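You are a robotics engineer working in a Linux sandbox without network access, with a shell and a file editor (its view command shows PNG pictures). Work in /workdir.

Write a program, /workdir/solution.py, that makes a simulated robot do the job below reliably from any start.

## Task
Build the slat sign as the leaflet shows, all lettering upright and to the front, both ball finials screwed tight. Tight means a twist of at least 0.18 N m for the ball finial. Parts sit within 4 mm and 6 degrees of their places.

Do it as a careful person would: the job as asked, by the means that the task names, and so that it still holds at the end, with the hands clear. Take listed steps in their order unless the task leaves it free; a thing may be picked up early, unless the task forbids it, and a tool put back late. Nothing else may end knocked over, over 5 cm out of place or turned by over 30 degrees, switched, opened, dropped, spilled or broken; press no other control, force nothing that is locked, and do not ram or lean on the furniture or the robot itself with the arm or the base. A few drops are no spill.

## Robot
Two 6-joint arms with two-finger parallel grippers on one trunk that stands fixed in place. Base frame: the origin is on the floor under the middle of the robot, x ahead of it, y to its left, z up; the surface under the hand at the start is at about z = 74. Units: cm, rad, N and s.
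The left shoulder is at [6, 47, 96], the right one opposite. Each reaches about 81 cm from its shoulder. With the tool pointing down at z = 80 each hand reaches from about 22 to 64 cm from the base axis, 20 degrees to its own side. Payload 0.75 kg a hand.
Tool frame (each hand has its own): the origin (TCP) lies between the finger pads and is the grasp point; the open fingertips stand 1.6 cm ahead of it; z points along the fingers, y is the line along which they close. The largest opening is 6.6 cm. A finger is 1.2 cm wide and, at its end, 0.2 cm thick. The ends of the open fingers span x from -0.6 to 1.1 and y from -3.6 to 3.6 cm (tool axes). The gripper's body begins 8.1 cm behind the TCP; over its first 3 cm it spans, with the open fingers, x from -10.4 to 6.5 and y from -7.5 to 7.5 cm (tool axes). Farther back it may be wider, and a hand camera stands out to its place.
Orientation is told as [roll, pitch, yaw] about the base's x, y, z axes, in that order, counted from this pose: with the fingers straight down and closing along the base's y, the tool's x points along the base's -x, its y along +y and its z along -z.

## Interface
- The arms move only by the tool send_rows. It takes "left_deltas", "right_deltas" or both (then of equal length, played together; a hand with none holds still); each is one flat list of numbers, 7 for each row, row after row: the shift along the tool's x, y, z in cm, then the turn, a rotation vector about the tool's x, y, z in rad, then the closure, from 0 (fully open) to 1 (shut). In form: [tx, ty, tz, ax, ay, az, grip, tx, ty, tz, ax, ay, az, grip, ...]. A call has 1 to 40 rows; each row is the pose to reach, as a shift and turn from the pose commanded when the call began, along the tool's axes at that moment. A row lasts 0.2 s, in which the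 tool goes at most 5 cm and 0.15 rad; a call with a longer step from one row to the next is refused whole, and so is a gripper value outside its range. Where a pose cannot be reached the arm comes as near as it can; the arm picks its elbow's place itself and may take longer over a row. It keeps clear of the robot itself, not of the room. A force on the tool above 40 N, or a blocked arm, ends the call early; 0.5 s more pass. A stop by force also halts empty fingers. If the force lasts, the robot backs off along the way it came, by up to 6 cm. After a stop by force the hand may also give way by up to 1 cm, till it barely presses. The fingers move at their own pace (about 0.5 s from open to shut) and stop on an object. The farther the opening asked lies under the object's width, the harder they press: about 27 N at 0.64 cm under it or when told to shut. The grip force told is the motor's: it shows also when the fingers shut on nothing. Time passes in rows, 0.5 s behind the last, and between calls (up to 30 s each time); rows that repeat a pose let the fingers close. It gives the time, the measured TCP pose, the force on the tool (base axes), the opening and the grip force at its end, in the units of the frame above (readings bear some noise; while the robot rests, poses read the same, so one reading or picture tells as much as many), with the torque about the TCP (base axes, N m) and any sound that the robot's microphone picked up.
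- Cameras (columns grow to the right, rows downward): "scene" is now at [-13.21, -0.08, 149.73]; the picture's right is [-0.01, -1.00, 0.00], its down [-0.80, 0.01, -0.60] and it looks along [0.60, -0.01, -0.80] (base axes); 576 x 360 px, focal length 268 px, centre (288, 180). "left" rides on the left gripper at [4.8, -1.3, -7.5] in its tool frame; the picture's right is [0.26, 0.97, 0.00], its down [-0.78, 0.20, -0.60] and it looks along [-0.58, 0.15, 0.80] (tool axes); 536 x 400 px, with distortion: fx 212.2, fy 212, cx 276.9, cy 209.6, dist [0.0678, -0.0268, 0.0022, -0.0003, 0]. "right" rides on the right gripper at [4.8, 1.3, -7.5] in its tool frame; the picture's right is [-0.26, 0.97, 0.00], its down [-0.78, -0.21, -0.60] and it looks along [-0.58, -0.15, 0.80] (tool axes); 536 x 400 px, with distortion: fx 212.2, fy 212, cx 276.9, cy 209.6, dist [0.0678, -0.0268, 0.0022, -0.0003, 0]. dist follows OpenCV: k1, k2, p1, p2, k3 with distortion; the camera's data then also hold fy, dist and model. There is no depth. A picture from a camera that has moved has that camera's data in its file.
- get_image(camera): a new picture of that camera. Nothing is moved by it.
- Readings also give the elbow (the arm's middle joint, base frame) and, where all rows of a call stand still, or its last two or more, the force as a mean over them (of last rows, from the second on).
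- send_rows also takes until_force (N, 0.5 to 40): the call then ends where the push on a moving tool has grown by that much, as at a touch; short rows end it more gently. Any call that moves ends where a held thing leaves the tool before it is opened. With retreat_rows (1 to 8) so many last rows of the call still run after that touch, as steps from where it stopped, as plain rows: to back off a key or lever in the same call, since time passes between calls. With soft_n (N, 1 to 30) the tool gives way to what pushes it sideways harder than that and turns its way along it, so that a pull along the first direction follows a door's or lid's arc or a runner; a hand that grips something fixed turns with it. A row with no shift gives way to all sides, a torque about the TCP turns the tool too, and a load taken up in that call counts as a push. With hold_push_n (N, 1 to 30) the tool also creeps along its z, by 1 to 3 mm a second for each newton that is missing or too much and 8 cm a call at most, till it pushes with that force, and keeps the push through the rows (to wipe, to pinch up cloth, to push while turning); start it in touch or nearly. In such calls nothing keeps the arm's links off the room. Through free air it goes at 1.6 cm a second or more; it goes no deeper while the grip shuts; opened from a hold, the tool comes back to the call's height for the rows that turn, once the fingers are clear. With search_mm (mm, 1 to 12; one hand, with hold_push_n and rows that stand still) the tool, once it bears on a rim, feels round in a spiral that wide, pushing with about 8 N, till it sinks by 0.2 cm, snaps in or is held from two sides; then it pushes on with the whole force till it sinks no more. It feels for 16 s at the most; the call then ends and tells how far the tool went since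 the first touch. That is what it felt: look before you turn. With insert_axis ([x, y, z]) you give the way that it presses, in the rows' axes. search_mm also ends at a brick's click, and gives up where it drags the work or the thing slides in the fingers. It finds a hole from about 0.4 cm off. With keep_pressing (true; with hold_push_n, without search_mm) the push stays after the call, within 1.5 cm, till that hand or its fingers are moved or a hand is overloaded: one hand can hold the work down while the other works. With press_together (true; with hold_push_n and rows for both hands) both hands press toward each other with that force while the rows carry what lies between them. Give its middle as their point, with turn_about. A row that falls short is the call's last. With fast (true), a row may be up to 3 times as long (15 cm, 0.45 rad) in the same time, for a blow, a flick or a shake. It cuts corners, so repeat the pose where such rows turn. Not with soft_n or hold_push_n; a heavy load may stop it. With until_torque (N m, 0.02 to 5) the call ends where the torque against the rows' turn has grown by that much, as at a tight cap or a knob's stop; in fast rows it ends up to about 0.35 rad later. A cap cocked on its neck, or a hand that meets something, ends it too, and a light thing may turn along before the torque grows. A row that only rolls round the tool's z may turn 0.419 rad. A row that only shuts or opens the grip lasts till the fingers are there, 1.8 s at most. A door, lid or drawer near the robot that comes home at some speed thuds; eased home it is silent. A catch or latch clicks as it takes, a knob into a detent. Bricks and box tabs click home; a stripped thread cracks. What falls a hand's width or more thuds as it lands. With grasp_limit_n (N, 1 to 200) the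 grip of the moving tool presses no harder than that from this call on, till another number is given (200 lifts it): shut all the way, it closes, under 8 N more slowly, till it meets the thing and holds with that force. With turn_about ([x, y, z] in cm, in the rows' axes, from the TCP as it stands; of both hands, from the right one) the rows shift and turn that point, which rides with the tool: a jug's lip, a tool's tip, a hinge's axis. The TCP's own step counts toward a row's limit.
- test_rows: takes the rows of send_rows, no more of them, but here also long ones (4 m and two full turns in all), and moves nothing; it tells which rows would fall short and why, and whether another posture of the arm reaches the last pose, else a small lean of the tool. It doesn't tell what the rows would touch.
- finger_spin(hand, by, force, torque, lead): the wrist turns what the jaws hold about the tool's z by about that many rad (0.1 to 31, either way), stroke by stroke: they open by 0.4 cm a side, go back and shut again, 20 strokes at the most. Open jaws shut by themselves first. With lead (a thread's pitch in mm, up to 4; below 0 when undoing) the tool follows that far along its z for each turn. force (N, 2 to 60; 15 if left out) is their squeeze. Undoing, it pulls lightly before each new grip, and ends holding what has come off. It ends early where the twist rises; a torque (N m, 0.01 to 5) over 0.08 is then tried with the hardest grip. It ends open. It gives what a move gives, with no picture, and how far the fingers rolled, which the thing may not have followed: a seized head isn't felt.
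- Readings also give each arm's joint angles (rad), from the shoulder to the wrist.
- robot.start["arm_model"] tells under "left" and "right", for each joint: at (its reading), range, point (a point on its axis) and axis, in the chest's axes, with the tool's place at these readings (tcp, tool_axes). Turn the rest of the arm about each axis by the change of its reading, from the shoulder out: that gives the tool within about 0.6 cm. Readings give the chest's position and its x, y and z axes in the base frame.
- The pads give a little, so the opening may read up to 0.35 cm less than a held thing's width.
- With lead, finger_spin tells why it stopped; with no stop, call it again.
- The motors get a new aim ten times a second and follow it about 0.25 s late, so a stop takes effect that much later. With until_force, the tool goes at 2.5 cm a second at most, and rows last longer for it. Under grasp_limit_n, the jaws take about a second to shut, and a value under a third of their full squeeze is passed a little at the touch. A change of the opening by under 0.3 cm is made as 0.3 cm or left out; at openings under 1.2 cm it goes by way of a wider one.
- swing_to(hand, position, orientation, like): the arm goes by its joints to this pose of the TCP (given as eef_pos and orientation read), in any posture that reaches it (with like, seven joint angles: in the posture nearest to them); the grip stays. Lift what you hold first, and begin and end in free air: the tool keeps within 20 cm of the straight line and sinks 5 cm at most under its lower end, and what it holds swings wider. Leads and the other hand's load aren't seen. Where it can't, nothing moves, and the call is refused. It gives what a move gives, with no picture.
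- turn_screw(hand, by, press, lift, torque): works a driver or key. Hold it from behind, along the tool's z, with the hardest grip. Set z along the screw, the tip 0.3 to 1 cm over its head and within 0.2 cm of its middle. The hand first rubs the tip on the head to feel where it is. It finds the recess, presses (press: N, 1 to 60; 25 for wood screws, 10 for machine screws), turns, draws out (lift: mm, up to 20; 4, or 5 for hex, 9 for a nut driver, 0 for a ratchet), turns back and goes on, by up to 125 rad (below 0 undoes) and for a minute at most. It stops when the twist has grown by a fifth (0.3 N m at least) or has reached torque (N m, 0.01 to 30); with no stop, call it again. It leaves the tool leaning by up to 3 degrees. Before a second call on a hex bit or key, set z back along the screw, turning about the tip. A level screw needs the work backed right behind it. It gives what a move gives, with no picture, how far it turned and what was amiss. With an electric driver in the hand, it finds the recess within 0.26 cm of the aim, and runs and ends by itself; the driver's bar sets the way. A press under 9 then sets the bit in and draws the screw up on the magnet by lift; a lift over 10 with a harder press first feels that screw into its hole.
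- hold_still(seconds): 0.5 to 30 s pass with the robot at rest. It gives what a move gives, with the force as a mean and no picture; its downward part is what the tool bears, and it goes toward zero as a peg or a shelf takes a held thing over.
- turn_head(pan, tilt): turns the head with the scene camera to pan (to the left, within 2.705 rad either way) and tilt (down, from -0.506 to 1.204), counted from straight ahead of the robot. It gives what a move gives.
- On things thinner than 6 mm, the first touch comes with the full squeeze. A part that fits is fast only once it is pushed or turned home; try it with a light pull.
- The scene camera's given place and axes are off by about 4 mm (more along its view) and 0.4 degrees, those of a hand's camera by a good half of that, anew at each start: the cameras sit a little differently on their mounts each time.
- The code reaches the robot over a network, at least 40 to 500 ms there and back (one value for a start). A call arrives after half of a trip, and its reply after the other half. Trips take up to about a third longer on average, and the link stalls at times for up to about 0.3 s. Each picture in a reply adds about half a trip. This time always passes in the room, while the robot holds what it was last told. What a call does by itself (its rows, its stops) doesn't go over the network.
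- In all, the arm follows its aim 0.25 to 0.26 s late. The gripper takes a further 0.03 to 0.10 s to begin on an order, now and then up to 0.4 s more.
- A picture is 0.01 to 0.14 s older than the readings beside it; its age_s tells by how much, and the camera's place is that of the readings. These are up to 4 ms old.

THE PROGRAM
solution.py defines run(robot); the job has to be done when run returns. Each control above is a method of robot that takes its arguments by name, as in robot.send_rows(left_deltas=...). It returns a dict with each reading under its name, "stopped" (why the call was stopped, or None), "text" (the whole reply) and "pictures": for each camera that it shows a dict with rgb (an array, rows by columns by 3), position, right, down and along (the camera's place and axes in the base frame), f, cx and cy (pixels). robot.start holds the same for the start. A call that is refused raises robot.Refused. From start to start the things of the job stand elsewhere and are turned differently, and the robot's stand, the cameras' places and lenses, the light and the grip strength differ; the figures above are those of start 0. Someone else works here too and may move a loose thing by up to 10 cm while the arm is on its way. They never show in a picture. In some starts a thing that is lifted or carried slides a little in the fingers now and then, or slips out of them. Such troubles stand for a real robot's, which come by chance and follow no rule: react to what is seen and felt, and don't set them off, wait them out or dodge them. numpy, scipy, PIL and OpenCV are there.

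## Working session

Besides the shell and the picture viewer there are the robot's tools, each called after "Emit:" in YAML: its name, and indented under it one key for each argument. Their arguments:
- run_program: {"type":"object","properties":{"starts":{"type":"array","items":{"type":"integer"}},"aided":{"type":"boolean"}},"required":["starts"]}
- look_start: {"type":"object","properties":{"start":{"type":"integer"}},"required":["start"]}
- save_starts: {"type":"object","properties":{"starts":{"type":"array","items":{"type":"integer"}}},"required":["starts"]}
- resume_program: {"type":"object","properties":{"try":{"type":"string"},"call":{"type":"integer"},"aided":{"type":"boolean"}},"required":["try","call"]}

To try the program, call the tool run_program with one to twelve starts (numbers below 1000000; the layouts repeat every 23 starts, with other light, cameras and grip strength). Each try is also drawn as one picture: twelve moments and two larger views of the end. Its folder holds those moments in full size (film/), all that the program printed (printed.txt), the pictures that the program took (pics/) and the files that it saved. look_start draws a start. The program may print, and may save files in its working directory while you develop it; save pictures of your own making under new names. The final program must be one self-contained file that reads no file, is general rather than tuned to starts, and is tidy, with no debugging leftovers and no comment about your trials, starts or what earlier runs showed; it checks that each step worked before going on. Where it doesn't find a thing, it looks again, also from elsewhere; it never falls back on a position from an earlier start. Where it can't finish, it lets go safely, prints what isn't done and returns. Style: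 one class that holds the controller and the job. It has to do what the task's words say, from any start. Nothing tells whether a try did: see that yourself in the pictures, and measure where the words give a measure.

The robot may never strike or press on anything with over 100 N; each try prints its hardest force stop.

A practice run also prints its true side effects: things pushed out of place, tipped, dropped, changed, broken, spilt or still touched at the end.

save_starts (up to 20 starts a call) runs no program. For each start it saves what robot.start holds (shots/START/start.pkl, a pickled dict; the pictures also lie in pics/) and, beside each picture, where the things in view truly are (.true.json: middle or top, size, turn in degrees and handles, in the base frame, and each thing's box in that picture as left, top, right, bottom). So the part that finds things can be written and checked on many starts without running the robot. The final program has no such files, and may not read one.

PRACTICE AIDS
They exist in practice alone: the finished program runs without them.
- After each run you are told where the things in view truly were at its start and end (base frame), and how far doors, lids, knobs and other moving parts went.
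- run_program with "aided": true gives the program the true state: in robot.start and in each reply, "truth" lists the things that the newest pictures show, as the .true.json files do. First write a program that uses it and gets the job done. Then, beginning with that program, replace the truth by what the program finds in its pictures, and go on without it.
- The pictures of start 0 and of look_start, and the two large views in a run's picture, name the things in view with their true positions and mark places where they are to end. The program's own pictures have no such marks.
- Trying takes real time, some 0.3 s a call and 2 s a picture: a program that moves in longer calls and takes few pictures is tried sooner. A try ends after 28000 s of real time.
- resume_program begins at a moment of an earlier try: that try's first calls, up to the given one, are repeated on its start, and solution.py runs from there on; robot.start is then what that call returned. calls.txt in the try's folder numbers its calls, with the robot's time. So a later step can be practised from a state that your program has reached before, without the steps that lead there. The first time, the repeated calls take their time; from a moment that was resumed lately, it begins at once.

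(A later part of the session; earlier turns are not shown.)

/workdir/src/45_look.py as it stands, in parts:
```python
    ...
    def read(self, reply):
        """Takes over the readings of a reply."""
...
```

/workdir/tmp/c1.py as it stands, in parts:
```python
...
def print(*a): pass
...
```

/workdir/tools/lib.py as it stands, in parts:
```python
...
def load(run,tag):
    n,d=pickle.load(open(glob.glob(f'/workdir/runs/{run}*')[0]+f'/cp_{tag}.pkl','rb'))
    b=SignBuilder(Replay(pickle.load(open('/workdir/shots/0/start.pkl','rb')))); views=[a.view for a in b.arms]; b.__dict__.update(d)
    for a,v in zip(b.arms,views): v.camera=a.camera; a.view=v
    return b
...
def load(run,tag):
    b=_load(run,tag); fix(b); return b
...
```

```bash
cd /workdir && cat src/57_handle.py src/70_job.py
```

```text
    # ------------------------------------------------------------------------ taking the parts

    def hover(self, arm, tool, distance):
        """Goes to about this far behind a tool pose."""
        inward = unit((arm.base.world - tool)[:3, 3] * (1, 1, 0))
        draw, rise = grid([0, 2, 4, 7], [0, 3, -2])
        tools = pose(np.outer(draw, inward) + np.outer(rise, Z)) @ tool @ shift(z=-distance)
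        postures = self.posture(arm, tools)
        return any(self.travel(arm, postures[i]) for i in self.choose(
            arm, postures[:, None], draw + np.abs(rise), 0.3, count=3, ignore=[self.surroundings]))

    def come_near(self, arm, part, tool, opening):
        """Nears a part in two stages, and checks at each that it is still there."""
        self.part = part
        self.park(arm.other)
        self.grip(arm, opening)
        self.unsettle(lineage(part)[-1], 0.5 * NUDGE)
        for distance in (11, 4.5):
            require(self.hover(arm, tool(), distance), f"there is no way to the {part.name}")
            seen = self.shows(self.picture(arm), part)
            print('#', self.robot.n(), 'near' if seen else 'NOT SEEN', part.name, distance, self.shares) #D
            require(seen, f"the {part.name} is not where it was")

    def placings(self, arm, part, ways, opening, seats, costs, rises, bend=0.56, **options):
        """The cheapest of these seats and ways of holding at which a hand can set a part down.

        It returns {cost: (seat, way)}. The costs come as a row for each seat. Of very many
        pairs, only a sample is tried. Fine moves need some bend in the elbow.
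        """
        pairs = self.random.permutation(costs.size)[:30000]
        seat, way = np.divmod(pairs, len(ways))
        tools = seats[seat, None] @ ways[way]
        ups = shift(z=np.outer((rises + np.zeros(len(seats)))[seat], [0.15, 0.4, 0.7, 1]))
        paths = self.posture(arm, np.concatenate([tools, ups @ tools[:, 2:]], 1))
        bent = np.flatnonzero(paths[..., 2].min(1) > bend)
        best = self.choose(arm, paths[bent], costs.ravel()[pairs[bent]], enough=0.6, width=opening,
                           ignore=[part, *arm.other.body], **options)
        return {cost + 1e-9 * i: (seat[bent[i]], way[bent[i]]) for i, cost in best.items()}

    def plan(self, parts, seats, costs, rises, need=0.1):
        """The best (arm, part, hold, seat) to take one of these parts to a seat, or None.

        If there is no other way, the fingers may brush what lies beside the part.
        """
        options = {}
        for arm, part in itertools.product(self.arms, parts):
            for holds in part.holds:
                tools, opening = part.world @ holds.taken, holds.opening[0]
                tools = np.concatenate([tools, shift(z=holds.lift[0]) @ tools[:, 2:]], 1)
                takes = self.choose(
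                    arm, self.posture(arm, tools), holds.cost, need, enough=0.3, count=200,
                    width=opening, ignore=[self.surroundings, *arm.other.body])
                if takes:
                    holds, totals = some(holds, [*takes]), np.add.outer(costs, [*takes.values()])
                    for cost, (seat, way) in self.placings(
                            arm, part, holds.held, opening, seats, totals, rises).items():
                        options[cost] = arm, part, some(holds, way), seats[seat]
        if not options:
            return self.plan(parts, seats, costs, rises, -0.35) if need > 0 else None
        arm, part, hold, _ = options[min(options)]; self.cost = min(options); print('plan', part.name, arm.name, twist(hold.taken[2] @ pose(TIP)), min(options)) #D
        return options[min(options)]

    def seats_in_reach(self, arm, seats, costs, rises):
        """The best few of these seats for a held part, as it now lies in the hand."""
        part, hold = arm.held, arm.hold
        ways = hold.held @ inv(hold.held[2]) @ inv(part.world) @ arm.hand.world
        best = self.placings(arm, part, ways[None], hold.opening, seats, costs, rises,
                             bend=0.46, need=-0.25, stretch=0.04, count=6)
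        return [seat for seat, _ in best.values()]

    def close_on(self, arm, part, hold):
        """Goes the last bit to a part and grips it."""
        _, before, grasp = part.world @ hold.taken
        self.settle(arm, arm.hand, before, [TIP], 0.1)
        for _ in range(2):
            tip = apply(arm.hand.world, TIP)
            if not 0.15 < length(self.slide(arm, apply(grasp, TIP) - tip, tip)) < 0.8:
                break
        arm.hold = hold
        self.grip(arm, 0)
        print('take', part.name, arm.name, 'short', apply(grasp, TIP) - apply(arm.hand.world, TIP), 'width', arm.width, self.reply[arm.name + '_grasp_force']) #D
        require(self.has_hold(arm), f"the fingers missed the {part.name}")

    def has_hold(self, arm):
        return abs(arm.width + 0.15 - arm.hold.width) < 0.4

    def take(self, arm, part, hold):
        """Grips a part and lifts it till it is seen to be clear of its place."""
        def lowest():
            return apply(part.world, part.shape.points)[:, 2].min()

        self.come_near(arm, part, lambda: part.world @ hold.taken[2], hold.opening)
        self.close_on(arm, part, hold)
        level, part.home = lowest() + hold.lift, (part.parent, part.rest)
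        pads = hold.held[2] @ hold.pads
        off = twist(inv(part.world @ pads) @ arm.hand.world @ hold.pads) * (1, 0, 1, 0, 1, 0)
        self.put(arm.grasp, hold.pads, SLIP + hold.roll, arm.hand)
        self.put(part, inv(pads @ untwist(off)), 0, arm.grasp)
        arm.held = part
        for _ in range(3):
            if lowest() < level - 1:
                self.slide(arm, (level - lowest()) * Z, pace=0.8)
                self.look(arm, [part])
                print('#', self.robot.n(), 'held', arm.width, twist(arm.grasp.rest), self.shares) #D

    def let_go(self, arm):
        """Opens the fingers and draws them off what they hold."""
        hold, arm.hold, arm.held = arm.hold, None, None
        self.grip(arm, hold.opening)
        self.slide(arm, arm.hand.world[:3, :3] @ (inv(hold.held[2]) @ hold.held[0])[:3, 3], pace=1)

    def draw_out(self, arm):
        """Raises a held part till it is clear, tilted if need be. If it cannot, it lets go."""
        part, (tilt, rise) = arm.held, grid([0, 0.15, -0.15, 0.3, -0.3], np.arange(25.0))
        tools = shift(z=rise) @ part.world @ turn(Y, tilt) @ inv(part.world) @ arm.hand.world
        best = self.choose(arm, self.posture(arm, tools)[:, None], rise + 40 * np.abs(tilt), 0.2,
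                           stretch=0.04, ignore=[self.surroundings, *arm.other.body])
        if best:
            self.steer(arm, tools[min(best)])
        else:
            self.put(part, part.world, 0)
            part.known = False
            self.let_go(arm)

    def flaws(self, part, arms, places):
        """How far a part at these places is in the foot's way, or beyond these arms' easy reach."""
        points = apply(places, part.shape.balls[:, :3])
        spans = np.min([length((points.mean(1) - arm.base.world[:3, 3])[:, :2]) for arm in arms], 0)
        return (np.maximum(22 - np.abs(points[..., 1] - SITE[1]).min(1), 0)
                + np.maximum(points[..., 0].max(1) - 46, 0) + np.maximum(spans - 50, 0)), spans

    def berths(self, part, arms, stances, need=1.8, worst=np.inf):
        """The free places on the table for a part in these stances, and their costs."""
        x, y, yaw = grid(np.arange(24, 50, 2.0), np.arange(-44, 42, 2.0), np.arange(12) * np.pi / 6)
        seats = np.concatenate(upright(x, y, TABLE, yaw) @ stances[:, None])
        room = gaps(apply(seats, part.shape.balls[:, :3]), self.obstacles(part)).min(1)
        flaws, spans = self.flaws(part, arms, seats)
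        good = (room > need) & (flaws < worst)
        costs = 5 * flaws + 0.2 * spans * (flaws > 0) + 0.2 * np.maximum(32 - seats[:, 0, 3], 0)
        return seats[good], (costs - room.clip(max=6) - 3 * room.clip(max=3.2))[good]

    def set_down(self, arm, seats, costs):
        """Sets a held part down at one of these places."""
        part = arm.held
        grasp = inv(part.world) @ arm.hand.world
        reached = (seats[k] for k in self.seats_in_reach(arm, seats, costs, 3)
                   if self.travel(arm, self.posture(arm, shift(z=4) @ seats[k] @ grasp)))
        seat = next(reached, None)
        require(seat is not None, f"there is no way to set the {part.name} down")
        self.look(arm, [part])
        self.settle(arm, part, shift(z=1) @ seat, [0 * Z], 0.4)
        self.slide(arm, ((seat - part.world)[2, 3] - 0.1) * Z, free=False)
        self.lay(part, part.world, 0.2)
        self.let_go(arm)
        print('set', part.name, xyt(seat), xyt(part.world)) #D
        require(self.shows(self.picture(arm), part), f"the {part.name} did not stay put")

    def move(self, part, seats, costs):
        """Takes a part to one of these places on the table."""
        self.part, plan = part, self.plan([part], seats, costs, 3)
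        require(plan, f"no hand can take the {part.name}")
        self.take(*plan[:3])
        self.set_down(plan[0], seats, costs)

    def set_aside(self, part, arms):
        """Sets a part out of the foot's way, where one of these arms reaches it well.

        If no hand can take it all the way, it goes in stages. A fallen part may stay fallen.
        """
        self.empty_hands()
        for _ in range(6):
            worst = self.flaws(part, arms, part.world[None])[0] - 2
            rests = part.stances[:1 if part.world[2, 2] > 0.9 else 3]
            seats, costs = self.berths(part, arms, rests, 3.2, worst)
            if not len(seats):
                return
            self.move(part, seats, costs - 20 * seats[:, 2, 2])

    def empty_hands(self):
        """Puts down what the hands hold, in whatever stance they can, if need be on one end."""
        for arm, pitch in itertools.product(self.arms, (0, 0.4, -0.4, 0.8, -0.8)):
            if arm.held:
                rests = stances(arm.held.shape, turn(Y, pitch) @ arm.held.stances[:3])
                seats, costs = self.berths(arm.held, [arm], np.r_[rests, shift(z=1.2) @ rests])
                costs = costs + 20 * (seats[:, 2, 3] - seats[:, 2, 2])
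                if self.seats_in_reach(arm, seats, costs, 3):
                    self.set_down(arm, seats, costs)
        require(len(self.free_arms()) == 2, "there is no place to put a part down")

    def clear_way(self):
        """Sets the rail aside, and each finial on the side of the arm that is to screw it on."""
        self.finials.sort(key=lambda part: -part.world[1, 3])
        self.persist(self.set_aside, self.rail, self.arms)
        self.persist(self.set_aside, self.finials[1], [self.right])
        self.persist(self.set_aside, self.finials[0], [self.left])

    # ---------------------------------------------------------------------- fitting the parts

    def doubt_after_look(self, arm, part, joint):
        """The variance that an arm's picture would leave in how a part lies to its supports."""
        nodes = [part, *joint.supports]
        motions = np.array([self.motion(node) for node in nodes]) - self.motion(arm.camera)
        misses = np.concatenate([
            np.c_[np.eye(3), np.cross(place, np.eye(3))] * [[1], [1], [0.5]]
            @ (motions[0] - motions[1 + np.argmin([gaps(place, [node]) for node in nodes[1:]])])
            for place in apply(part.world, joint.points)])
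        marks, rows = marks_of(arm.view, nodes, self.blockers()), np.zeros((0, len(self.cov)))
        if len(marks.owner):
            rows = np.einsum("nk,nka,nam->nm", marks.normals * np.sqrt(marks.trust)[:, None],
                             trace(arm.view, marks)[1], motions[marks.owner], optimize=True)
        across = misses @ self.cov @ rows.T
        return np.trace(misses @ self.cov @ misses.T - across @ np.linalg.solve(
            np.eye(len(rows)) + rows @ self.cov @ rows.T, across.T))

    def vantages(self, arm, part, joint):
        """Postures for an arm, sorted by how well they show a part, also once it has entered."""
        holder, stops, goal = arm.other, [arm.other.q], part.world
        if holder.held:
            goal = shift(z=joint.path[-1][2]) @ self.entry(joint)
            stops.append(self.posture(holder, goal @ inv(part.world) @ holder.hand.world))
        places = apply((part.world + goal) / 2, joint.points)
        aim, heading, lean, spin, distance = grid(
            np.arange(len(places) + 1), np.arange(0, 360, 20) * DEG, np.arange(40, 90, 15) * DEG,
            np.arange(4) * np.pi / 2, [14, 18, 23])
        targets = np.r_[places, [places.mean(0)]][aim]
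        eyes = pose(targets) @ leaning(heading, lean, spin) @ shift(z=-distance)
        postures = self.posture(arm, eyes @ turn(Y, 12 * DEG) @ pose(-arm.lens[:3, 3]))
        costs = (0.1 * distance + 0.5 * np.abs(postures[:, [3, 5]]).sum(1)
                 + 3 * self.random.random(len(aim))
                 + np.maximum(10 - gaps(eyes[:, :3, 3], [part, *joint.supports]), 0))
        options = list(self.choose(arm, postures[:, None], costs, need=1.2, enough=2, count=30))
        postures = postures[options]
        q, cov, doubts = arm.q, self.cov.copy(), np.zeros(len(postures))
        for node in (arm.hand, holder.hand):
            self.loosen(node, WOBBLE)
        for holder.q, (k, arm.q) in itertools.product(stops, enumerate(postures)):
            self.refresh()
            crowded = self.clearance(arm, arm.q)[0] < 0.5
            doubts[k] += self.doubt_after_look(arm, part, joint) + crowded
        arm.q, holder.q, self.cov = q, stops[0], cov
        self.refresh()
        if options: print('vantage', np.sqrt(np.sort(doubts)[[0, len(doubts) // 2]] / len(places) / len(stops)) * 10, [round(v[options[np.argmin(doubts)]]) for v in (aim, heading / DEG, lean / DEG, spin / DEG, distance)]) #D
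        return postures[np.argsort(doubts)]

    def misses(self, part, joint, frame):
        """How far the points of a part that count lie from their places at a frame, in its axes."""
        return apply(inv(frame) @ part.world, joint.points) - joint.points

    def watch(self, arm, part, joint):
        """Looks at a part and its supports; tells whether they show as expected."""
        for post in self.posts:
            if among(post, joint.supports):
                self.loosen(post, [0, 0, 0, 0.002, 0.002, 0])
        seen = self.look(arm, [part, *joint.supports])
        print('#', self.robot.n(), 'seen', len(seen), self.misses(part, joint, joint.seat() @ joint.way).round(2).tolist(), doubt(self, part, joint.supports[0])[:3] * 10, self.shares) #D
        return among(part, seen) and len(seen) > 1

    def rounds(self, arm, part, joint):
        """Takes an arm to a few of the best vantages in turn."""
        best = self.vantages(arm, part, joint)[:12]
        return itertools.islice((q for q in best if self.travel(arm, q)), 4)

    def entry(self, joint, tilted=False):
< truncated lines 265-355 >
...fter two misses, the aim wanders round the place in a spiral.
        """
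        self.grip(arm.other, OPEN)
        unseen, part.home = 0, (joint.parent, inv(joint.parent.world) @ joint.seat() @ joint.way)
        for attempt in range(12):
            spread = np.clip(0.05 * (joint.tries - 1), 0, 0.15)
            joint.dither = spread * rot(2.4 * joint.tries * Z)[0]
            miss = self.line_up(arm, part, joint)
            unseen = unseen + 1 if miss is None else 0
            require(unseen < 2, f"the {part.name} and its place do not show")
            if unseen or miss > 3 * joint.play or (attempt == 0 and joint.play < 0.07):
                continue
            short = self.thread(arm, part, joint)
            self.loosen(arm.grasp, SLIP)
            seen = self.watch(arm.other, part, joint)
            misses = self.misses(part, joint, self.entry(joint))
            print('in', attempt, -misses[:, 2]) #D
            if (seen and short < 0.6 and -misses[:, 2].max() > min(0.4, 0.7 * joint.depth)
                    and length(misses[:, :2]).max() < 0.6):
                return
            if among(part, self.finials) and self.has_caught(arm, part):
                return
            joint.tries += 1
            depth = max(-self.misses(part, joint, self.entry(joint))[:, 2].min(), 0)
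            self.slide(arm, (depth + joint.over + 0.3 - 0.3 * joint.path[-1][2]) * Z, free=False)
        raise RuntimeError(f"the {part.name} does not go in")

    def falls_free(self, arm):
        """Opens the fingers and shuts them again; tells whether what they held has slid away."""
        part, arm.held = arm.held, None
        self.grip(arm, arm.hold.opening)
        self.grip(arm, 0)
        arm.held = part
        return arm.width < arm.hold.width / 2

    def seat(self, arm, part, joint):
        """Lowers a part that has entered, pushes it home or lets it slide there, and checks it."""
        goal = joint.seat() @ joint.way @ shift(z=joint.drop)
        if joint.over > STUD:
            self.park(arm.other)
            self.steer(arm, shift(z=0.4) @ goal @ inv(part.world) @ arm.hand.world)
            require(not self.reply["stopped"], f"the {part.name} met something on its way")
        middle = apply(part.world, joint.points).mean(0)
        self.slide(arm, (apply(goal, joint.points).mean(0) - middle) * Z, middle, 0.3, free=False)
        print('down', self.reply[arm.name + '_ft_force'], self.misses(part, joint, goal).round(2).tolist()) #D
        if joint.push:
            self.press(arm, -joint.push * Z, middle)
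            print('push', self.reply[arm.name + '_ft_force'], self.misses(part, joint, goal).round(2).tolist()) #D
            self.press(arm, -2 * Z, middle)
        self.loosen(arm.grasp, SLIP)
        self.watch(arm, part, joint)
        print('home', self.misses(part, joint, goal).round(2).tolist()) #D
        require(self.misses(part, joint, goal)[:, 2].max() < min(0.65 * joint.depth, 2.5)
                and (joint.drop < 2.5 or arm.hold.width > 1 or self.falls_free(arm)),
                f"the {part.name} stuck on its way")
        rest = inv(joint.parent.world) @ joint.seat() @ joint.way
        self.put(part, rest, joint.sigma, joint.parent)
        self.let_go(arm)
        require(any(self.shows(self.picture(arm), part) for _ in self.rounds(arm, part, joint)),
                f"the {part.name} is not in its place")
        print('after', twist(inv(joint.seat() @ joint.way) @ part.world) * np.repeat([1, 1 / DEG], 3)) #D

    def restage(self, part, joint):
        """Moves a part, if possible to a place from which a hand can take it to its joint."""
        self.part, seat = part, None
        seats, costs = self.berths(part, self.arms, part.stances[:3])
        for count, size in itertools.product(range(400, 4000, 120), (80, 20, 10)):
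            few = self.random.permutation(np.argsort(costs)[:count * 80 // size])[:size]
            plan = self.plan([part], seats[few], costs[few], 3)
            if plan:
                part.world = seat = plan[3]
                onward = self.plan([part], *self.seats_of(joint))
                self.refresh()
                if onward:
                    break
        require(seat is not None, f"no hand can take the {part.name}")
        self.move(part, seat[None], np.zeros(1))

    def mount(self, parts, joint):
        """Sets one of these parts in its place and returns it; goes on where a mishap left off."""
        for part in parts:
            if part.parent is joint.parent:
                return part
        if len(self.free_arms()) == 2:
            plan = self.plan(parts, *self.seats_of(joint))
            if not plan:
                self.restage(parts[0], joint)
                plan = self.plan(parts, *self.seats_of(joint))
            require(plan, f"no hand can take the {parts[0].name} to its place")
            self.take(*plan[:3])
        arm, = (arm for arm in self.arms if arm.held)
        self.carry(arm, self.part, joint)
        self.enter(arm, self.part, joint)
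        self.seat(arm, self.part, joint)
        return self.part

    def steady(self, arm, post):
        """Grips a post of the sign from outside."""
        holds, = post.holds
        best = self.choose(arm, self.posture(arm, post.world @ holds.held), holds.cost,
                           width=holds.opening[0])
        require(best, "no hand can hold the sign")
        hold = some(holds, *best)
        self.grip(arm, hold.opening)
        require(self.hover(arm, post.world @ hold.held[2], 5) and self.look(arm, [post, self.foot]),
                "there is no way to hold the sign")
        self.close_on(arm, post, hold)

    def regrip(self, arm, finial, bear):
        """Rolls the open fingers back, and shuts them round the axis of a finial on its stud.

        Till the thread has surely caught, the hand is to bear down on it lightly.
        """
        def miss():
            return apply(finial.world, BALL) - arm.hand.world[:3, 3]

        self.grip(arm, 5.2)
        if length(miss()[:2]) > 0.6 and miss()[2] > -2:
            self.slide(arm, 3 * Z)
        self.roll(arm, arm.side * arm.q[5] - STROKE / 2)
        self.loosen(self.foot, [0.05, 0.05, 0, 0, 0, 0.004])
        self.loosen(finial.parent, [0, 0, 0, 0.003, 0.003, 0])
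        self.loosen(finial, [0.02, 0.02, 0.1, 0.003, 0.003, 0])
        if not among(finial, self.look(arm, [finial, finial.parent, self.rail])):
            return False
        for _ in range(4):
            if length(miss() * (1, 1, 0.5)) > 0.12:
                self.slide(arm, miss())
        self.grip(arm, 0)
        if bear:
            self.send(arm, shift(z=[-0.4]) @ arm.aim)
        print('#', self.robot.n(), 'regrip', miss(), arm.width, finial.rest[2, 3] - POST_HEIGHT - RAIL_HEIGHT, self.shares) #D
        return arm.width > 2.2

    def stroke(self, arm, idle):
        """Rolls the wrist on till its range ends, the twist is ample or the grip slips.

        It returns the greatest twist over the idle torques, read while the finial ran freely.
        """
        twists, peak, left = [0.0], 0.0, STROKE
        while left > 0.2 and peak < AMPLE_TWIST:
            step = 0.3 if twists[-1] < 0.06 else 0.07
            if step > 0.1:
                start = arm.hand.world[:3, 3]
            done = self.roll(arm, step)
            torque = -arm.hand.world[:3, 2] @ self.reply[arm.name + "_torque"]
            if step > 0.1:
                idle.append(torque)
            twists.append(torque - min(np.median(idle), MOST_IDLE))
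            peak = max(peak, np.mean(twists[-2:]))
            left = min(left - step, 1.5 if peak > 0.15 else STROKE)
            if not done or twists[-1] < peak - 0.12 or length(arm.hand.world[:3, 3] - start) > 0.25:
                break
        print('   stroke', peak, np.median(idle), arm.q[5], np.array(twists[1:]) if peak > 0.07 else '', arm.hand.world[:3, 3] - start) #D
        return peak

    def screw(self, finial):
        """Turns a finial tight stroke by stroke, while the other hand holds the sign."""
        far, = (post for post in self.posts if post is not finial.parent)
        arm = self.nearest(self.arms, finial.world[:3, 3])
        self.park(arm.other)
        goal = self.posture(arm, finial.world @ pose(BALL + 4 * Z, DOWN))
        require(self.travel(arm, np.r_[goal[:5], arm.side * STROKE / 2]),
                "no hand reaches the finial from above")
        self.steady(arm.other, far)
        idle, peaks, failures = [], [0.0], 0
        while (len(peaks) < 18 and failures < 4 and max(peaks) < AMPLE_TWIST
               and (np.array(peaks) > 0.15).sum() < 4):
            if self.regrip(arm, finial, len(peaks) < 3):
                peaks.append(self.stroke(arm, idle))
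            else:
                failures += 1
        self.grip(arm, 5.2)
        self.slide(arm, 4 * Z, pace=1)
        self.let_go(arm.other)
        require(max(peaks) > TIGHT + 0.01, "a finial is not tight")

    def gate(self):
        """The frame midway between the tops of the two posts."""
        left, right = sorted((apply(post.world, POST_HEIGHT * Z) for post in self.posts),
                             key=lambda point: point @ self.foot.world[:3, 0])
        return upright(*(left + right) / 2, np.arctan2(*(right - left)[1::-1]))

    def steps(self):
        """The leaflet's steps, each as the parts that will do and the joint for one of them."""
        def joint(parent, seat, depth, points, play, sigma, **extra):
            return SimpleNamespace(**{
                "parent": parent, "seat": seat, "depth": depth, "points": np.array(points, float),
                "play": play, "sigma": sigma, "supports": [parent], "ways": np.eye(4)[None],
                "over": 0.4, "tilt": np.eye(4), "path": [-Z], "push": 0, "tries": 0,
                "dither": 0 * Z, **extra})

        foot, rail, flips = self.foot, self.rail, turn(Z, [0, np.pi])
        for x, yaw in ((-POST_X, 0), (POST_X, np.pi)):
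            yield self.posts, joint(
                foot, lambda: foot.world @ upright(x, 0, FOOT_HEIGHT, yaw), TENON, [-TENON * Z],
                0.06, [0.03, 0.03, 0.05, 0.01, 0.01, 0.02], push=12)
        depth, drops = POST_HEIGHT, shift(z=np.arange(0.2, 13, 0.7))
        either_way = np.concatenate(drops[:, None] @ flips)
        for slat in self.slats:
            for parts, height, ways in ((self.spacers, SPACER_HEIGHT, either_way),
                                        ([slat], SLAT_HEIGHT, drops)):
                yield parts, joint(
                    foot, lambda: self.gate() @ shift(z=-depth), depth, [-8.4 * X, 8.4 * X], 0.12,
                    [0.1, 0.1, 0.2, 0.015, 0.015, 0.004], supports=self.posts, ways=ways,
                    over=STUD + 0.4, tilt=shift(8.4) @ turn(Y, 4 * DEG) @ shift(-8.4),
                    path=[(0, 0, 0.6), (-0.3, 0, -0.4), (0.28, 0, -0.7), (0.25, 0, -2.1)])
                depth -= height
        yield [rail], joint(
            foot, self.gate, STUD, [-POST_X * X, POST_X * X], 0.08,
            [0.1, 0.1, 0.1, 0.01, 0.005, 0.008], supports=self.posts, ways=flips, push=8)
        for post, finial in zip(sorted(self.posts, key=lambda p: -p.world[1, 3]), self.finials):
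            yield [finial], joint(
                post, lambda: post.world @ shift(z=POST_HEIGHT + STUD - 0.3), 0.3, [0 * Z], 0.06,
                [0.05, 0.05, 0.2, 0.01, 0.01, 0], supports=[post, rail], over=0.3, path=[-0.55 * Z],
                ways=turn(Z, np.arange(8) * np.pi / 4))
        for star, x in zip(self.stars, (-STAR_PITCH, 0, STAR_PITCH)):
            yield [star], joint(
                rail, lambda: self.front(rail) @ shift(x, 0, RAIL_HEIGHT), 1.1, [-1.1 * Z], 0.05,
                [0.03, 0.03, 0.1, 0.02, 0.02, 0.04], over=0.25, path=[-0.85 * Z], push=10)

    def front(self, part):
        """The frame of a part that is the same both ways round, turned to face as the foot does."""
        return part.world @ turn(Z, np.pi * (part.world[:3, 0] @ self.foot.world[:3, 0] < 0))

    def build(self, parts, joint):
        """Does one step of the leaflet."""
        if not self.built and not self.children(self.foot):
            self.haul_foot()
            save(self, 'haul'); print('foot', xyt(self.foot.world)) #D
        part = self.mount([part for part in parts if not among(part, self.built)], joint)
        if among(part, self.finials):
            save(self, f'on{len(self.built)}') #D
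            self.screw(part)
        self.built.append(part)
        save(self, f'{len(self.built)}') #D

    def draw_back(self):
        for arm in self.free_arms():
            if arm.hold:
                self.let_go(arm)
        for arm in self.arms:
            if arm.held:
                self.draw_out(arm)
        for arm in self.arms + self.arms[:1]:
            if self.park(arm):
                self.anchor(arm, arm.aim)

    def recover(self):
        """Draws the hands back after a mishap, and makes sure of the foot and the part in work."""
        self.draw_back()
        for part in self.built:
            self.loosen(part, [0.05, 0.05, 0, 0.008, 0.008, 0])
        if any(arm.held and not self.look(arm, [arm.held]) for arm in self.arms):
            self.empty_hands()
        if self.part is not self.foot and not any(arm.held for arm in self.arms):
            self.seek(self.part)
        if not self.built or any(arm.held for arm in self.arms):
            self.seek(self.foot)

    def persist(self, step, *arguments):
        """Runs a step, and after a mishap runs it again, a few times."""
        for attempt in range(9):
            self.stops = 0
            try:
                if attempt:
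                    self.recover()
                return step(*arguments)
            except (RuntimeError, self.robot.Refused) as error:
                trouble = str(error)
                print('#', self.robot.n(), 'TROUBLE', trouble); save(self, f'trouble{self.robot.n()}') #D
        raise RuntimeError(trouble)

    def assemble(self):
        done = len(self.built) #D
        for parts, joint in self.steps():
            if (done := done - 1) >= 0: continue #D
            self.persist(self.build, parts, joint)

    def work(self):
        try:
            self.survey()
            save(self, 'survey') #D
            self.clear_way()
            save(self, 'clear') #D
            self.assemble()
            print("The sign is built.")
        except Exception as error:
            print(traceback.format_exc()) #D
            save(self, 'fail') #D
            left = [part.name for part in self.parts[1:] if not among(part, self.built)]
            print(f"The sign is not finished: {error}. Still to be done: {', '.join(left)}.")
        for step in (self.draw_back, self.empty_hands, self.draw_back):
            try:
                step()
            except Exception as error:
                print(f"On leaving the work: {error}.")


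def run(robot):
    SignBuilder(robot).work()
```

```bash
cd /workdir && cat tools/rep.py; cat tools/build.py; cat tmp/full.py; ls runs | tail -40; ls -t tmp | head
```

```text
"""rep(run, tag, last, hook): replays a run offline with its own code from a checkpoint; hook(b,G,r) may patch."""
import sys,pickle,os,numpy as np,cv2,tempfile,builtins
class End(BaseException): pass
def rep(run,tag,last,hook=None,code=None):
    d='/workdir/runs/'+run; L=pickle.load(open(d+'/log.pkl','rb')); G={}
    os.chdir(tempfile.mkdtemp()); exec(compile(open(code or d+'/solution.py').read(),'sol','exec'),G)
    G['save']=lambda *a:None; G['print']=builtins.print
    class R:
        replay=True; start=L[0][2]; Refused=KeyError; k=0; truth={}
        def n(s): return s.k
        def __getattr__(s,name):
            def call(**kw):
                s.k+=1
                if s.k>=len(L) or s.k>last: raise End
                while name=='hold_still' and L[s.k][0]=='send_rows': b.read(L[s.k][2]); s.k+=1
                if name=='send_rows' and L[s.k][0]=='hold_still': s.k-=1; return b.reply
                n,k,r=L[s.k]
                if n!=name or (name=='get_image' and kw['camera']!=k['camera']): print('diverged',s.k,n,name); raise End
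                r=dict(r)
                if r.get('pictures'): r['pictures']={c:{**p,'rgb':cv2.imdecode(p['rgb'],1)} for c,p in r['pictures'].items()}
                return r
            return call
    r=R(); b=G['load'](r,run,tag); r.k=r.base; b.reply=L[r.k][2]
    if hook: hook(b,G,r)
    try: b.assemble()
    except End: pass
    return b,G
import sys,glob,re
src=''.join(open(f).read() for f in sorted(glob.glob('/workdir/src/*.py')))
if len(sys.argv)>1: src+='\n\n'+open('/workdir/tools/harness.py').read()+'\n\n'+open(sys.argv[1]).read()
else: src=''.join(l for l in src.splitlines(True) if not l.rstrip().endswith('#D'))
open('/workdir/solution.py','w').write(src)
compile(src,'solution','exec'); print(len(src.splitlines()),'lines')
def main(robot):
    b=SignBuilder(robot); trace_views(b); b.work()
    builtins.print('built',len(b.built))
060_start151
060_start153
060_start154
060_start155
060_start156
060_start157
060_start158
060_start159
060_start160
060_start161
061_start157
062_start149
063_start150
064_start163
064_start164
064_start165
064_start166
064_start167
064_start168
064_start169
064_start170
064_start171
064_start172
064_start173
064_start174
065_start170
066_start170
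067_start170
068_start175
068_start176
068_start177
068_start178
068_start179
068_start180
068_start181
068_start182
068_start183
068_start184
068_start185
068_start187
drop.py
q3b.txt
q3a.txt
xr.py
ed.py
m.png
top_161.png
top_170.png
q4.py
q3.py
```

```bash
cd /workdir && cat tmp/xr.py; grep -n "option\|sought\|TROUBLE" runs/068_start183/dbg.txt | head -60; grep -n "def gaps" -A22 src/*.py; grep -n "def obstacles" -A10 src/*.py
```

```text
def main(robot):
    t=robot.start["clock"]; k=min(CASES,key=lambda c:abs(c[0]-t)); print("case",k[1:3],t-k[0])
    b=load(robot,k[1],k[2]); trace_views(b); exec(k[3],{**globals(),"b":b,"robot":robot}); builtins.print("built",len(b.built))
CASES=[
  (496.9,'064_start170','1','upto(b,2)'),
]
6:# 33 TROUBLE the cross rail is not where it was
8:   option 0.678 0.735 False [32.91  9.15 74.    0.   -0.   -1.61]
9:   option 0.502 0.538 False [33.1  13.94 74.    0.   -0.   -1.61]
10:   option 0.39 0.524 False [32.81  5.06 74.    0.   -0.   -1.61]
11:# 43 sought cross rail [32.86  9.18 74.    0.   -0.   -1.61] None
12:# 47 sought foot [55.27  3.46 74.   -0.    0.   -1.63] None
206:# 528 TROUBLE the spacer slipped out
208:# 538 sought spacer [ 54.91 -24.41  75.23   0.02  -0.02  -1.38] spacer rack
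331:# 791 TROUBLE the red slat slipped out
333:   option 1.0 0.726 True [50.66 18.02 73.75  0.22  0.11 -1.58]
334:   option 0.922 0.678 True [50.63 18.36 74.44  0.05 -0.06 -1.6 ]
335:   option 0.889 0.521 True [50.6  17.4  74.41  0.05 -0.05 -1.6 ]
336:   option 0.608 0.887 True [50.18 17.64 75.48 -1.09  1.26 -1.14]
337:   option 0.465 0.873 True [50.2  17.66 75.26 -1.12  1.26 -1.16]
338:   option 0.46 0.868 True [50.22 17.72 75.11 -1.16  1.25 -1.19]
339:   option 0.608 0.889 True [53.07 17.57 75.47  1.3  -1.18 -1.3 ]
340:   option 0.465 0.872 True [53.1  17.61 75.26  1.27 -1.19 -1.29]
341:   option 0.46 0.866 True [53.12 17.65 75.12  1.24 -1.2  -1.27]
342:   option 0.77 0.574 True [50.44 18.36 75.1  -0.61  0.63 -1.51]
343:   option 0.65 0.567 True [50.42 17.61 74.91 -0.54  0.71 -1.46]
344:   option 0.609 0.619 True [50.4  17.6  75.17 -0.5   0.72 -1.44]
345:   option 0.77 0.793 True [52.18 18.26 75.14  0.5  -0.53 -1.54]
346:   option 0.65 0.702 True [52.2  17.64 74.83  0.61 -0.46 -1.56]
347:   option 0.609 0.751 True [52.2  18.24 75.03  0.51 -0.55 -1.54]
348:# 802 sought red slat [50.66 18.03 73.65  0.22  0.12 -1.58] None
353:# 812 TROUBLE the fingers missed the red slat
356:# 823 sought red slat [51.24 17.91 72.81  0.17  0.02 -1.55] None
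361:# 835 TROUBLE the fingers missed the red slat
364:# 846 sought red slat [51.89 17.9  72.92  0.17  0.01 -1.47] None
369:# 860 TROUBLE the fingers missed the red slat
372:# 871 sought red slat [52.78 17.98 72.97  0.17  0.01 -1.44] None
377:# 882 TROUBLE the fingers missed the red slat
379:   option 0.889 0.729 True [55.71 19.33 74.24  0.12 -0.06 -1.27]
380:   option 0.889 0.603 True [56.17 17.81 74.35  0.1  -0.1  -1.27]
381:   option 0.778 0.543 False [55.42 19.17 74.    0.    0.   -1.27]
382:   option 0.591 0.927 True [55.58 18.48 74.85 -1.42  1.06 -0.94]
383:   option 0.464 0.781 True [55.5  18.54 74.65 -1.29  0.94 -1.03]
384:   option 0.456 0.922 True [55.59 18.44 74.84 -1.41  1.06 -0.93]
385:   option 0.591 0.807 True [58.34 19.31 74.58  1.29 -0.92 -1.02]
386:   option 0.464 0.917 True [58.32 19.37 74.53  1.23 -0.92 -1.03]
387:   option 0.456 0.907 True [58.35 19.3  74.53  1.26 -0.91 -1.04]
388:   option 0.892 0.639 True [55.64 18.45 74.52 -1.02  0.77 -1.09]
389:   option 0.777 0.506 True [55.09 20.97 75.11 -0.6   0.29 -1.31]
390:   option 0.747 0.63 True [55.7  18.36 74.47 -1.    0.77 -1.09]
391:   option 0.892 0.594 True [57.72 19.04 73.7   0.66 -0.44 -1.22]
392:   option 0.777 0.656 True [57.15 20.92 73.79  0.59 -0.51 -1.21]
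393:   option 0.747 0.471 True [57.55 18.12 75.    0.71 -0.27 -1.26]
394:# 894 sought red slat [55.73 19.24 74.03  0.12 -0.04 -1.27] None
399:# 906 TROUBLE the fingers missed the red slat
403:# 919 sought red slat [56.35 18.72 72.61  0.16 -0.13 -1.3 ] None
409:# 927 TROUBLE the red slat is not where it was
411:# 937 sought red slat [56.37 18.57 72.47  0.16 -0.13 -1.3 ] None
416:# 947 TROUBLE the fingers missed the red slat
418:   option 0.889 0.473 False [57.93 19.79 74.    0.   -0.   -1.26]
419:   option 0.889 0.54 False [57.68 17.49 74.    0.   -0.   -1.26]
420:   option 0.889 0.474 False [57.94 19.79 74.    0.   -0.   -1.26]
421:   option 0.59 0.818 False [57.87 18.89 74.4  -1.34  0.97 -0.97]
422:   option 0.484 0.815 False [57.87 18.89 74.4  -1.34  0.97 -0.97]
423:   option 0.464 0.802 False [57.87 18.9  74.4  -1.34  0.97 -0.97]
424:   option 0.59 0.821 False [60.63 19.8  74.4   1.34 -0.97 -0.97]
src/30_vision.py:223:def gaps(points, nodes):
src/30_vision.py-224-    """About how far each point is from the nearest solid of these nodes; below 0 inside."""
src/30_vision.py-225-    if points.size > 1e6:
src/30_vision.py-226-        return np.concatenate([gaps(half, nodes) for half in np.array_split(points, 2)])
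src/30_vision.py-227-    flat = points.reshape(-1, 3).astype(np.float32)
src/30_vision.py-228-    out = np.full(len(flat), FAR, np.float32)
src/30_vision.py-229-    for node in nodes:
src/30_vision.py-230-        form, back = node.shape, inv(node.world).astype(np.float32)
src/30_vision.py-231-        near = length(flat - apply(node.world, form.middle).astype(np.float32)) < form.radius + FAR
src/30_vision.py-232-        if near.any():
src/30_vision.py-233-            planes = form.planes.astype(np.float32) @ back
src/30_vision.py-234-            heights = planes[:, :3] @ flat[near].T + planes[:, 3:]
src/30_vision.py-235-            solids = np.split(heights, np.cumsum(form.counts[:-1]))
src/30_vision.py-236-            out[near] = np.minimum(out[near], np.min([s.max(0) for s in solids], 0))
src/30_vision.py-237-    return out.reshape(points.shape[:-1])
src/30_vision.py-238-
src/30_vision.py-239-
src/30_vision.py-240-def lineage(node):
src/30_vision.py-241-    return [node] + lineage(node.parent) if node else []
src/30_vision.py-242-
src/30_vision.py-243-
src/30_vision.py-244-def among(node, nodes):
src/30_vision.py-245-    return any(node is other for other in nodes)
src/40_frames.py:201:    def obstacles(self, *but):
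src/40_frames.py-202-        """All that stands on the table."""
src/40_frames.py-203-        return self.things(but=[self.table, *self.left.body, *self.right.body, *but])
src/40_frames.py-204-
src/40_frames.py-205-    def children(self, node):
src/40_frames.py-206-        return [other for other in self.nodes if other.parent is node]
src/40_frames.py-207-
```

```bash
cd /workdir && cat tools/harness.py; cat src/00_head.py; ls runs/068_start183 | head -50
```

```text
import pickle, time, traceback, os, glob, resource
np.set_printoptions(precision=2, suppress=True, linewidth=200)
import builtins
def print(*a):
    with open('dbg.txt','a') as f: builtins.print(*[round(float(x),3) if isinstance(x,(float,np.floating)) else x for x in a],file=f)
class Recorder:
    def __init__(s, robot):
        s.robot=robot; s.start=robot.start; s.Refused=robot.Refused; s.log=[('start',{},robot.start)]; s.truth={}; s.base=0
    def __getattr__(s, name):
        f=getattr(s.robot,name)
        def call(**kw):
            try: r=f(**kw)
            except s.Refused as e:
                s.log.append((name,kw,'REFUSED '+str(e))); print('#',s.n(),name,'REFUSED',e); raise
            c=dict(r)
            if r.get('pictures'): c['pictures']={k:{**p,'rgb':cv2.imencode('.png',np.asarray(p['rgb']))[1]} for k,p in r['pictures'].items()}
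            s.log.append((name,kw,c))
            if r.get('truth'): s.truth=r['truth']
            if r.get('stopped'): print('#',s.n(),name,'STOPPED',r['stopped'])
            extra=[l for l in r.get('text','').split('\n') if l and 'allow a turn' not in l and not l.startswith(('clock','left_','right_','chest','head pan','taken','stops so far','stopped in'))]
            if extra: print('#',s.n(),name,' | '.join(extra)[:400])
            return r
        return call
    def n(s): return s.base+len(s.log)-1
def state(b):
    d={k:v for k,v in b.__dict__.items() if k not in('robot','view','reply') and not callable(v)}
    for a in b.arms: a.view.light=a.view.rgb=a.view.image=a.view.oriented=a.view.tints=None
    return d
def save(b,tag):
    pickle.dump((b.robot.n(),state(b)),open(f'cp_{tag}.pkl','wb')); print('== checkpoint',tag,'call',b.robot.n(),'cpu',round(time.process_time()),'MB',resource.getrusage(0).ru_maxrss//1024)
def load(robot,run,tag):
    n,d=pickle.load(open(f'/workdir/runs/{run}/cp_{tag}.pkl','rb'))
    b=SignBuilder(SimpleNamespace(start=pickle.load(open('/workdir/shots/0/start.pkl','rb'))))
    views=[a.view for a in b.arms]; fresh=b.nodes; b.__dict__.update(d); b.robot=robot; robot.base=n
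    for a,v in zip(b.arms,views):
        if a.view is None: a.view=v; v.camera=a.camera
    for old,new in zip(b.nodes,fresh):
        if old.name=="other kits": old.shape=surroundings_shape(b.slat_rack.world[1,3]+11); continue
        old.shape=new.shape; old.probes=new.probes; old.colour=old.colour or new.colour
        for k,v in new.__dict__.items():
            if k in('holds','stances') or not hasattr(old,k): setattr(old,k,v)
    b.racks=[b.post_rack,b.slat_rack,b.spacer_rack,b.star_rack]
    if 'part' not in d: b.part=b.foot
    for a in b.arms: a.hold=getattr(a,'hold',None)
    return b
def trace_views(b):
    """Saves an overlay of each hand picture after the fit."""
    inner=b.observe
    def observe(view,nodes,search=True,**kw):
        out=inner(view,nodes,search,**kw); s=2
        im=cv2.resize(view.rgb[:,:,::-1].astype(np.uint8),None,fx=s,fy=s,interpolation=cv2.INTER_CUBIC)
        nodes=[n for n in nodes if len(n.shape.edges) and among(n,b.things())]
        m=marks_of(view,nodes,b.blockers()) if nodes else None
        if m is not None and len(m.owner):
            for p,o in zip(trace(view,m)[0],m.owner): cv2.circle(im,tuple((((p+.5)*s-.5)*16).astype(int)),6,(255,255,0) if among(nodes[o],out) else (255,0,255),-1,cv2.LINE_AA,4)
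        cv2.imwrite(f'v{b.robot.n():04d}.jpg',im,[cv2.IMWRITE_JPEG_QUALITY,88])
        return out
    b.observe=observe
def run(robot):
    r=robot if getattr(robot,'replay',False) is True else Recorder(robot); t0=time.process_time()
    try: main(r)
    except Exception: print(traceback.format_exc()[-1200:]); builtins.print(traceback.format_exc()[-200:])
    finally:
        print('calls',r.n(),'cpu',round(time.process_time()-t0))
        if r is not robot: pickle.dump(r.log,open('log.pkl','wb'))
def tru(robot,name,k=0):
    t=[t for t in robot.truth if t['name']==name] if robot.truth else []
    return (t[k]['centre'],t[k].get('yaw')) if len(t)>k else None
def xyt(T): return np.r_[T[:3,3],yaw_of(T)/DEG]
def upto(b,n):
    inner=b.steps
    b.steps=lambda: itertools.islice(inner(),n)
    b.assemble()
def doubt(self, node, seen_from=None):
    rows = np.linalg.solve(screws(node.world), self.motion(node) - self.motion(seen_from))
    return np.sqrt(np.abs(np.diag(rows @ self.cov @ rows.T)))
"""Builds the slat sign with two arms.

Parts, arms and cameras are frames in one tree, with one joint Gaussian over their errors. Each
picture corrects it by laying the edges of the parts' known shapes on the edges that show. Moves
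are planned in joint space against the same shapes. Units are cm, rad, N and s.
"""
import heapq
import itertools
from types import SimpleNamespace

import cv2
import numpy as np
from scipy.ndimage import distance_transform_edt, map_coordinates
from scipy.optimize import linear_sum_assignment
from scipy.spatial import ConvexHull
from scipy.spatial.transform import Rotation

X, Y, Z = np.eye(3)
DEG = np.pi / 180
TABLE = 74.0

# The arms.
UPPER_ARM, FOREARM, HAND, REACH = np.array([5.95, 0, 30.0]), 30.0, 19.97, 73.0
LOWEST = np.array([-2.0, -1.7, 0.33, -2.4, 0.22, -2.95])
HIGHEST = np.array([2.0, 1.19, 2.95, 2.4, 2.1, 2.95])
MASSES = np.array([0.79, 0.32, 0.41, 0.115, 0.6])
GIVE = np.array([3, 3, 3, 12, 15, 30]) * 1e-3
STICKING = np.array([5.5, 12, 9, 2, 3, 6]) * 1e-3
WOBBLE = np.array([0.1] * 3 + [0.004] * 3)
SLIP = np.array([0.15, 0.05, 0.15, 0.02, 0.03, 0.008])
SLIDE = np.array([1.3, 0, 1.3, 0, 0.2, 0])
NUDGE = np.array([0.3, 0.3, 0, 0, 0, 0.02])
LEVERS = np.array([45, 45, 35, 18, 20, 10])
OPEN = 6.6
FAR = 10.0
DOWN = np.diag([-1.0, 1.0, -1.0])
TIP = np.array([0.25, 0, 1.6])
LOOKOUTS = (33, 20, 99, 0, 0), (31, 10, 94, -75, 5), (44, 12, 100, -35, 25)

# The kit, and its order in the leaflet: slats from the bottom up, stars from left to right.
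SLATS = ("green", "blue", "white", "yellow", "red")
STARS = ("red", "white", "blue")
FOOT_HEIGHT, POST_X, POST_HEIGHT, TENON, STUD = 3.6, 8.9, 18.7, 2.5, 2.4
BALL, STROKE, MOST_IDLE, TIGHT, AMPLE_TWIST = 2.3 * Z, 5.6, 0.12, 0.18, 0.26
SLAT_HEIGHT, SPACER_HEIGHT, RAIL_HEIGHT, STAR_PITCH = 2.9, 0.8, 1.4, 4.8

# Where both arms reach the top of the sign from above: the foot's x, y and yaw.
SITE = np.array([30.0, 0.0, -92 * DEG])
CHART_CORNER, CHART_CELL = np.array([21, -27, 0]), np.array([1.5, 1.5, 7.5 * DEG])
HAULS = np.r_[np.outer([3, 1.5], np.exp(2j * np.pi * np.arange(12) / 12)).ravel(), 0]
PIN_PRESS = 8.0

# Colours, as ranges of (brightness, red over green, blue over green), in logs against the table's.
TINTS = {
    "brown": ((-1.3, 0.0, -0.16), (-0.3, 0.28, 0.1)),
    "wood": ((-1.2, -0.05, -0.45), (0.1, 0.25, -0.075)),
    "post": ((-1.4, 0.02, -0.6), (-0.17, 0.3, -0.11)),
    "dark": ((-4, -0.5, -0.35), (-0.62, 0.25, 0.5)),
    "black": ((-4, -0.7, -0.4), (-0.25, 0.3, 0.7)),
    "white": ((-0.6, -0.4, 0.05), (1.5, -0.04, 0.34)),
    "red": ((-2.2, 0.33, -0.4), (0.1, 3, 0.5)),
    "green": ((-2.2, -3, -0.45), (0.1, -0.22, 0.15)),
    "blue": ((-2.2, -2, 0.33), (0.2, 0, 3)),
    "yellow": ((-1.4, -0.15, -3), (0.4, 0.22, -0.36)),
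}


def require(condition, trouble):
    if not condition:
        raise RuntimeError(trouble)


calls.txt
cp_1.pkl
cp_10.pkl
cp_11.pkl
cp_2.pkl
cp_3.pkl
cp_4.pkl
cp_5.pkl
cp_6.pkl
cp_7.pkl
cp_8.pkl
cp_9.pkl
cp_clear.pkl
cp_fail.pkl
cp_haul.pkl
cp_survey.pkl
cp_trouble33.pkl
cp_trouble528.pkl
cp_trouble791.pkl
cp_trouble812.pkl
cp_trouble835.pkl
cp_trouble860.pkl
cp_trouble882.pkl
cp_trouble906.pkl
cp_trouble927.pkl
cp_trouble947.pkl
cp_trouble969.pkl
dbg.txt
film
film.png
log.pkl
pics
printed.txt
solution.py
v0000.jpg
v0005.jpg
v0008.jpg
v0011.jpg
v0014.jpg
v0018.jpg
v0021.jpg
v0024.jpg
v0030.jpg
v0033.jpg
v0043.jpg
v0047.jpg
v0051.jpg
v0054.jpg
v0061.jpg
v0064.jpg
```

```bash
cd /workdir && cat > tmp/opt.py <<'E'
import re,glob,pickle,numpy as np,sys
from scipy.spatial.transform import Rotation as R
np.set_printoptions(precision=2,suppress=True,linewidth=200)
cases=[]
for d in sorted(glob.glob('runs/06[048]_*')):
    lines=open(d+'/dbg.txt').read().split('\n'); opts=[]; L=None; last=None
    for l in lines:
        m=re.match(r'\s+option (\S+) (\S+) (\S+) \[(.*)\]',l)
        if m: opts.append((float(m[1]),float(m[2]),m[3]=='True',np.array(m[4].split(),float))); continue
        m=re.match(r'# (\d+) sought (.*) \[(.*)\]',l)
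        if m and opts:
            t=None
            if '068' in d:
                L=L or pickle.load(open(d+'/log.pkl','rb'))
                for k in range(int(m[1]),0,-1):
                    if isinstance(L[k][2],dict) and L[k][2].get('truth'):
                        t=[(x['name'],np.array(x['centre']),x.get('size')) for x in L[k][2]['truth'] if m[2].split()[-1] in x['name'] and 'rack' not in x['name'] and 'centre' in x]; break
            cases.append((d,int(m[1]),m[2],np.array(m[3].split(),float),opts,t))
        if not l.startswith('   '): opts=[]
pickle.dump(cases,open('tmp/opts.pkl','wb')); print(len(cases))
for d,n,name,s,opts,t in cases:
    a=max(opts,key=lambda o:o[0]+o[1]-.1*o[2]); b=max(opts,key=lambda o:.3*o[0]+o[1]-.05*o[2])
    if a is not b and np.abs(a[3]-b[3]).max()>.3:
        print(d[5:],n,name,s); print('   old',a); print('   new',b)
        if t: print('   truth',[x for x in t if np.linalg.norm(x[1][:2]-s[:2])<12 and x[1][2]<77])
E
python tmp/opt.py
```

```text
76
068_start176 844 red slat [47.09 10.99 73.46  0.14  0.13 -1.4 ]
   old (0.99, 0.666, True, array([47.08, 11.  , 73.5 ,  0.14,  0.13, -1.41]))
   new (0.492, 0.834, True, array([46.85, 10.57, 75.56, -1.18,  1.14, -1.01]))
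   truth [('red slat', array([48.1, 10.9, 75.6]), [16.8, 0.8, 2.9])]
068_start183 802 red slat [50.66 18.03 73.65  0.22  0.12 -1.58]
   old (1.0, 0.726, True, array([50.66, 18.02, 73.75,  0.22,  0.11, -1.58]))
   new (0.608, 0.889, True, array([53.07, 17.57, 75.47,  1.3 , -1.18, -1.3 ]))
   truth [('red slat', array([51.8, 17.8, 75.3]), [16.8, 0.8, 2.9])]
068_start183 894 red slat [55.73 19.24 74.03  0.12 -0.04 -1.27]
   old (0.889, 0.729, True, array([55.71, 19.33, 74.24,  0.12, -0.06, -1.27]))
   new (0.591, 0.927, True, array([55.58, 18.48, 74.85, -1.42,  1.06, -0.94]))
   truth [('red slat', array([57.1, 19. , 74.7]), [16.8, 0.8, 2.9])]
068_start183 958 red slat [57.68 17.49 74.    0.   -0.   -1.26]
   old (0.889, 0.54, False, array([57.68, 17.49, 74.  ,  0.  , -0.  , -1.26]))
   new (0.59, 0.821, False, array([60.63, 19.8 , 74.4 ,  1.34, -0.97, -0.97]))
   truth [('red slat', array([59.4, 19.5, 74.4]), [16.8, 0.8, 2.9])]
068_start185 2050 red star [40.74 32.03 75.1   0.   -0.   -3.13]
   old (1.0, 0.378, False, array([40.78, 32.3 , 75.1 , -0.  , -0.  ,  2.97]))
   new (0.839, 0.437, False, array([45.85, 30.32, 74.4 , -1.49, -0.58,  0.58]))
   truth []
```

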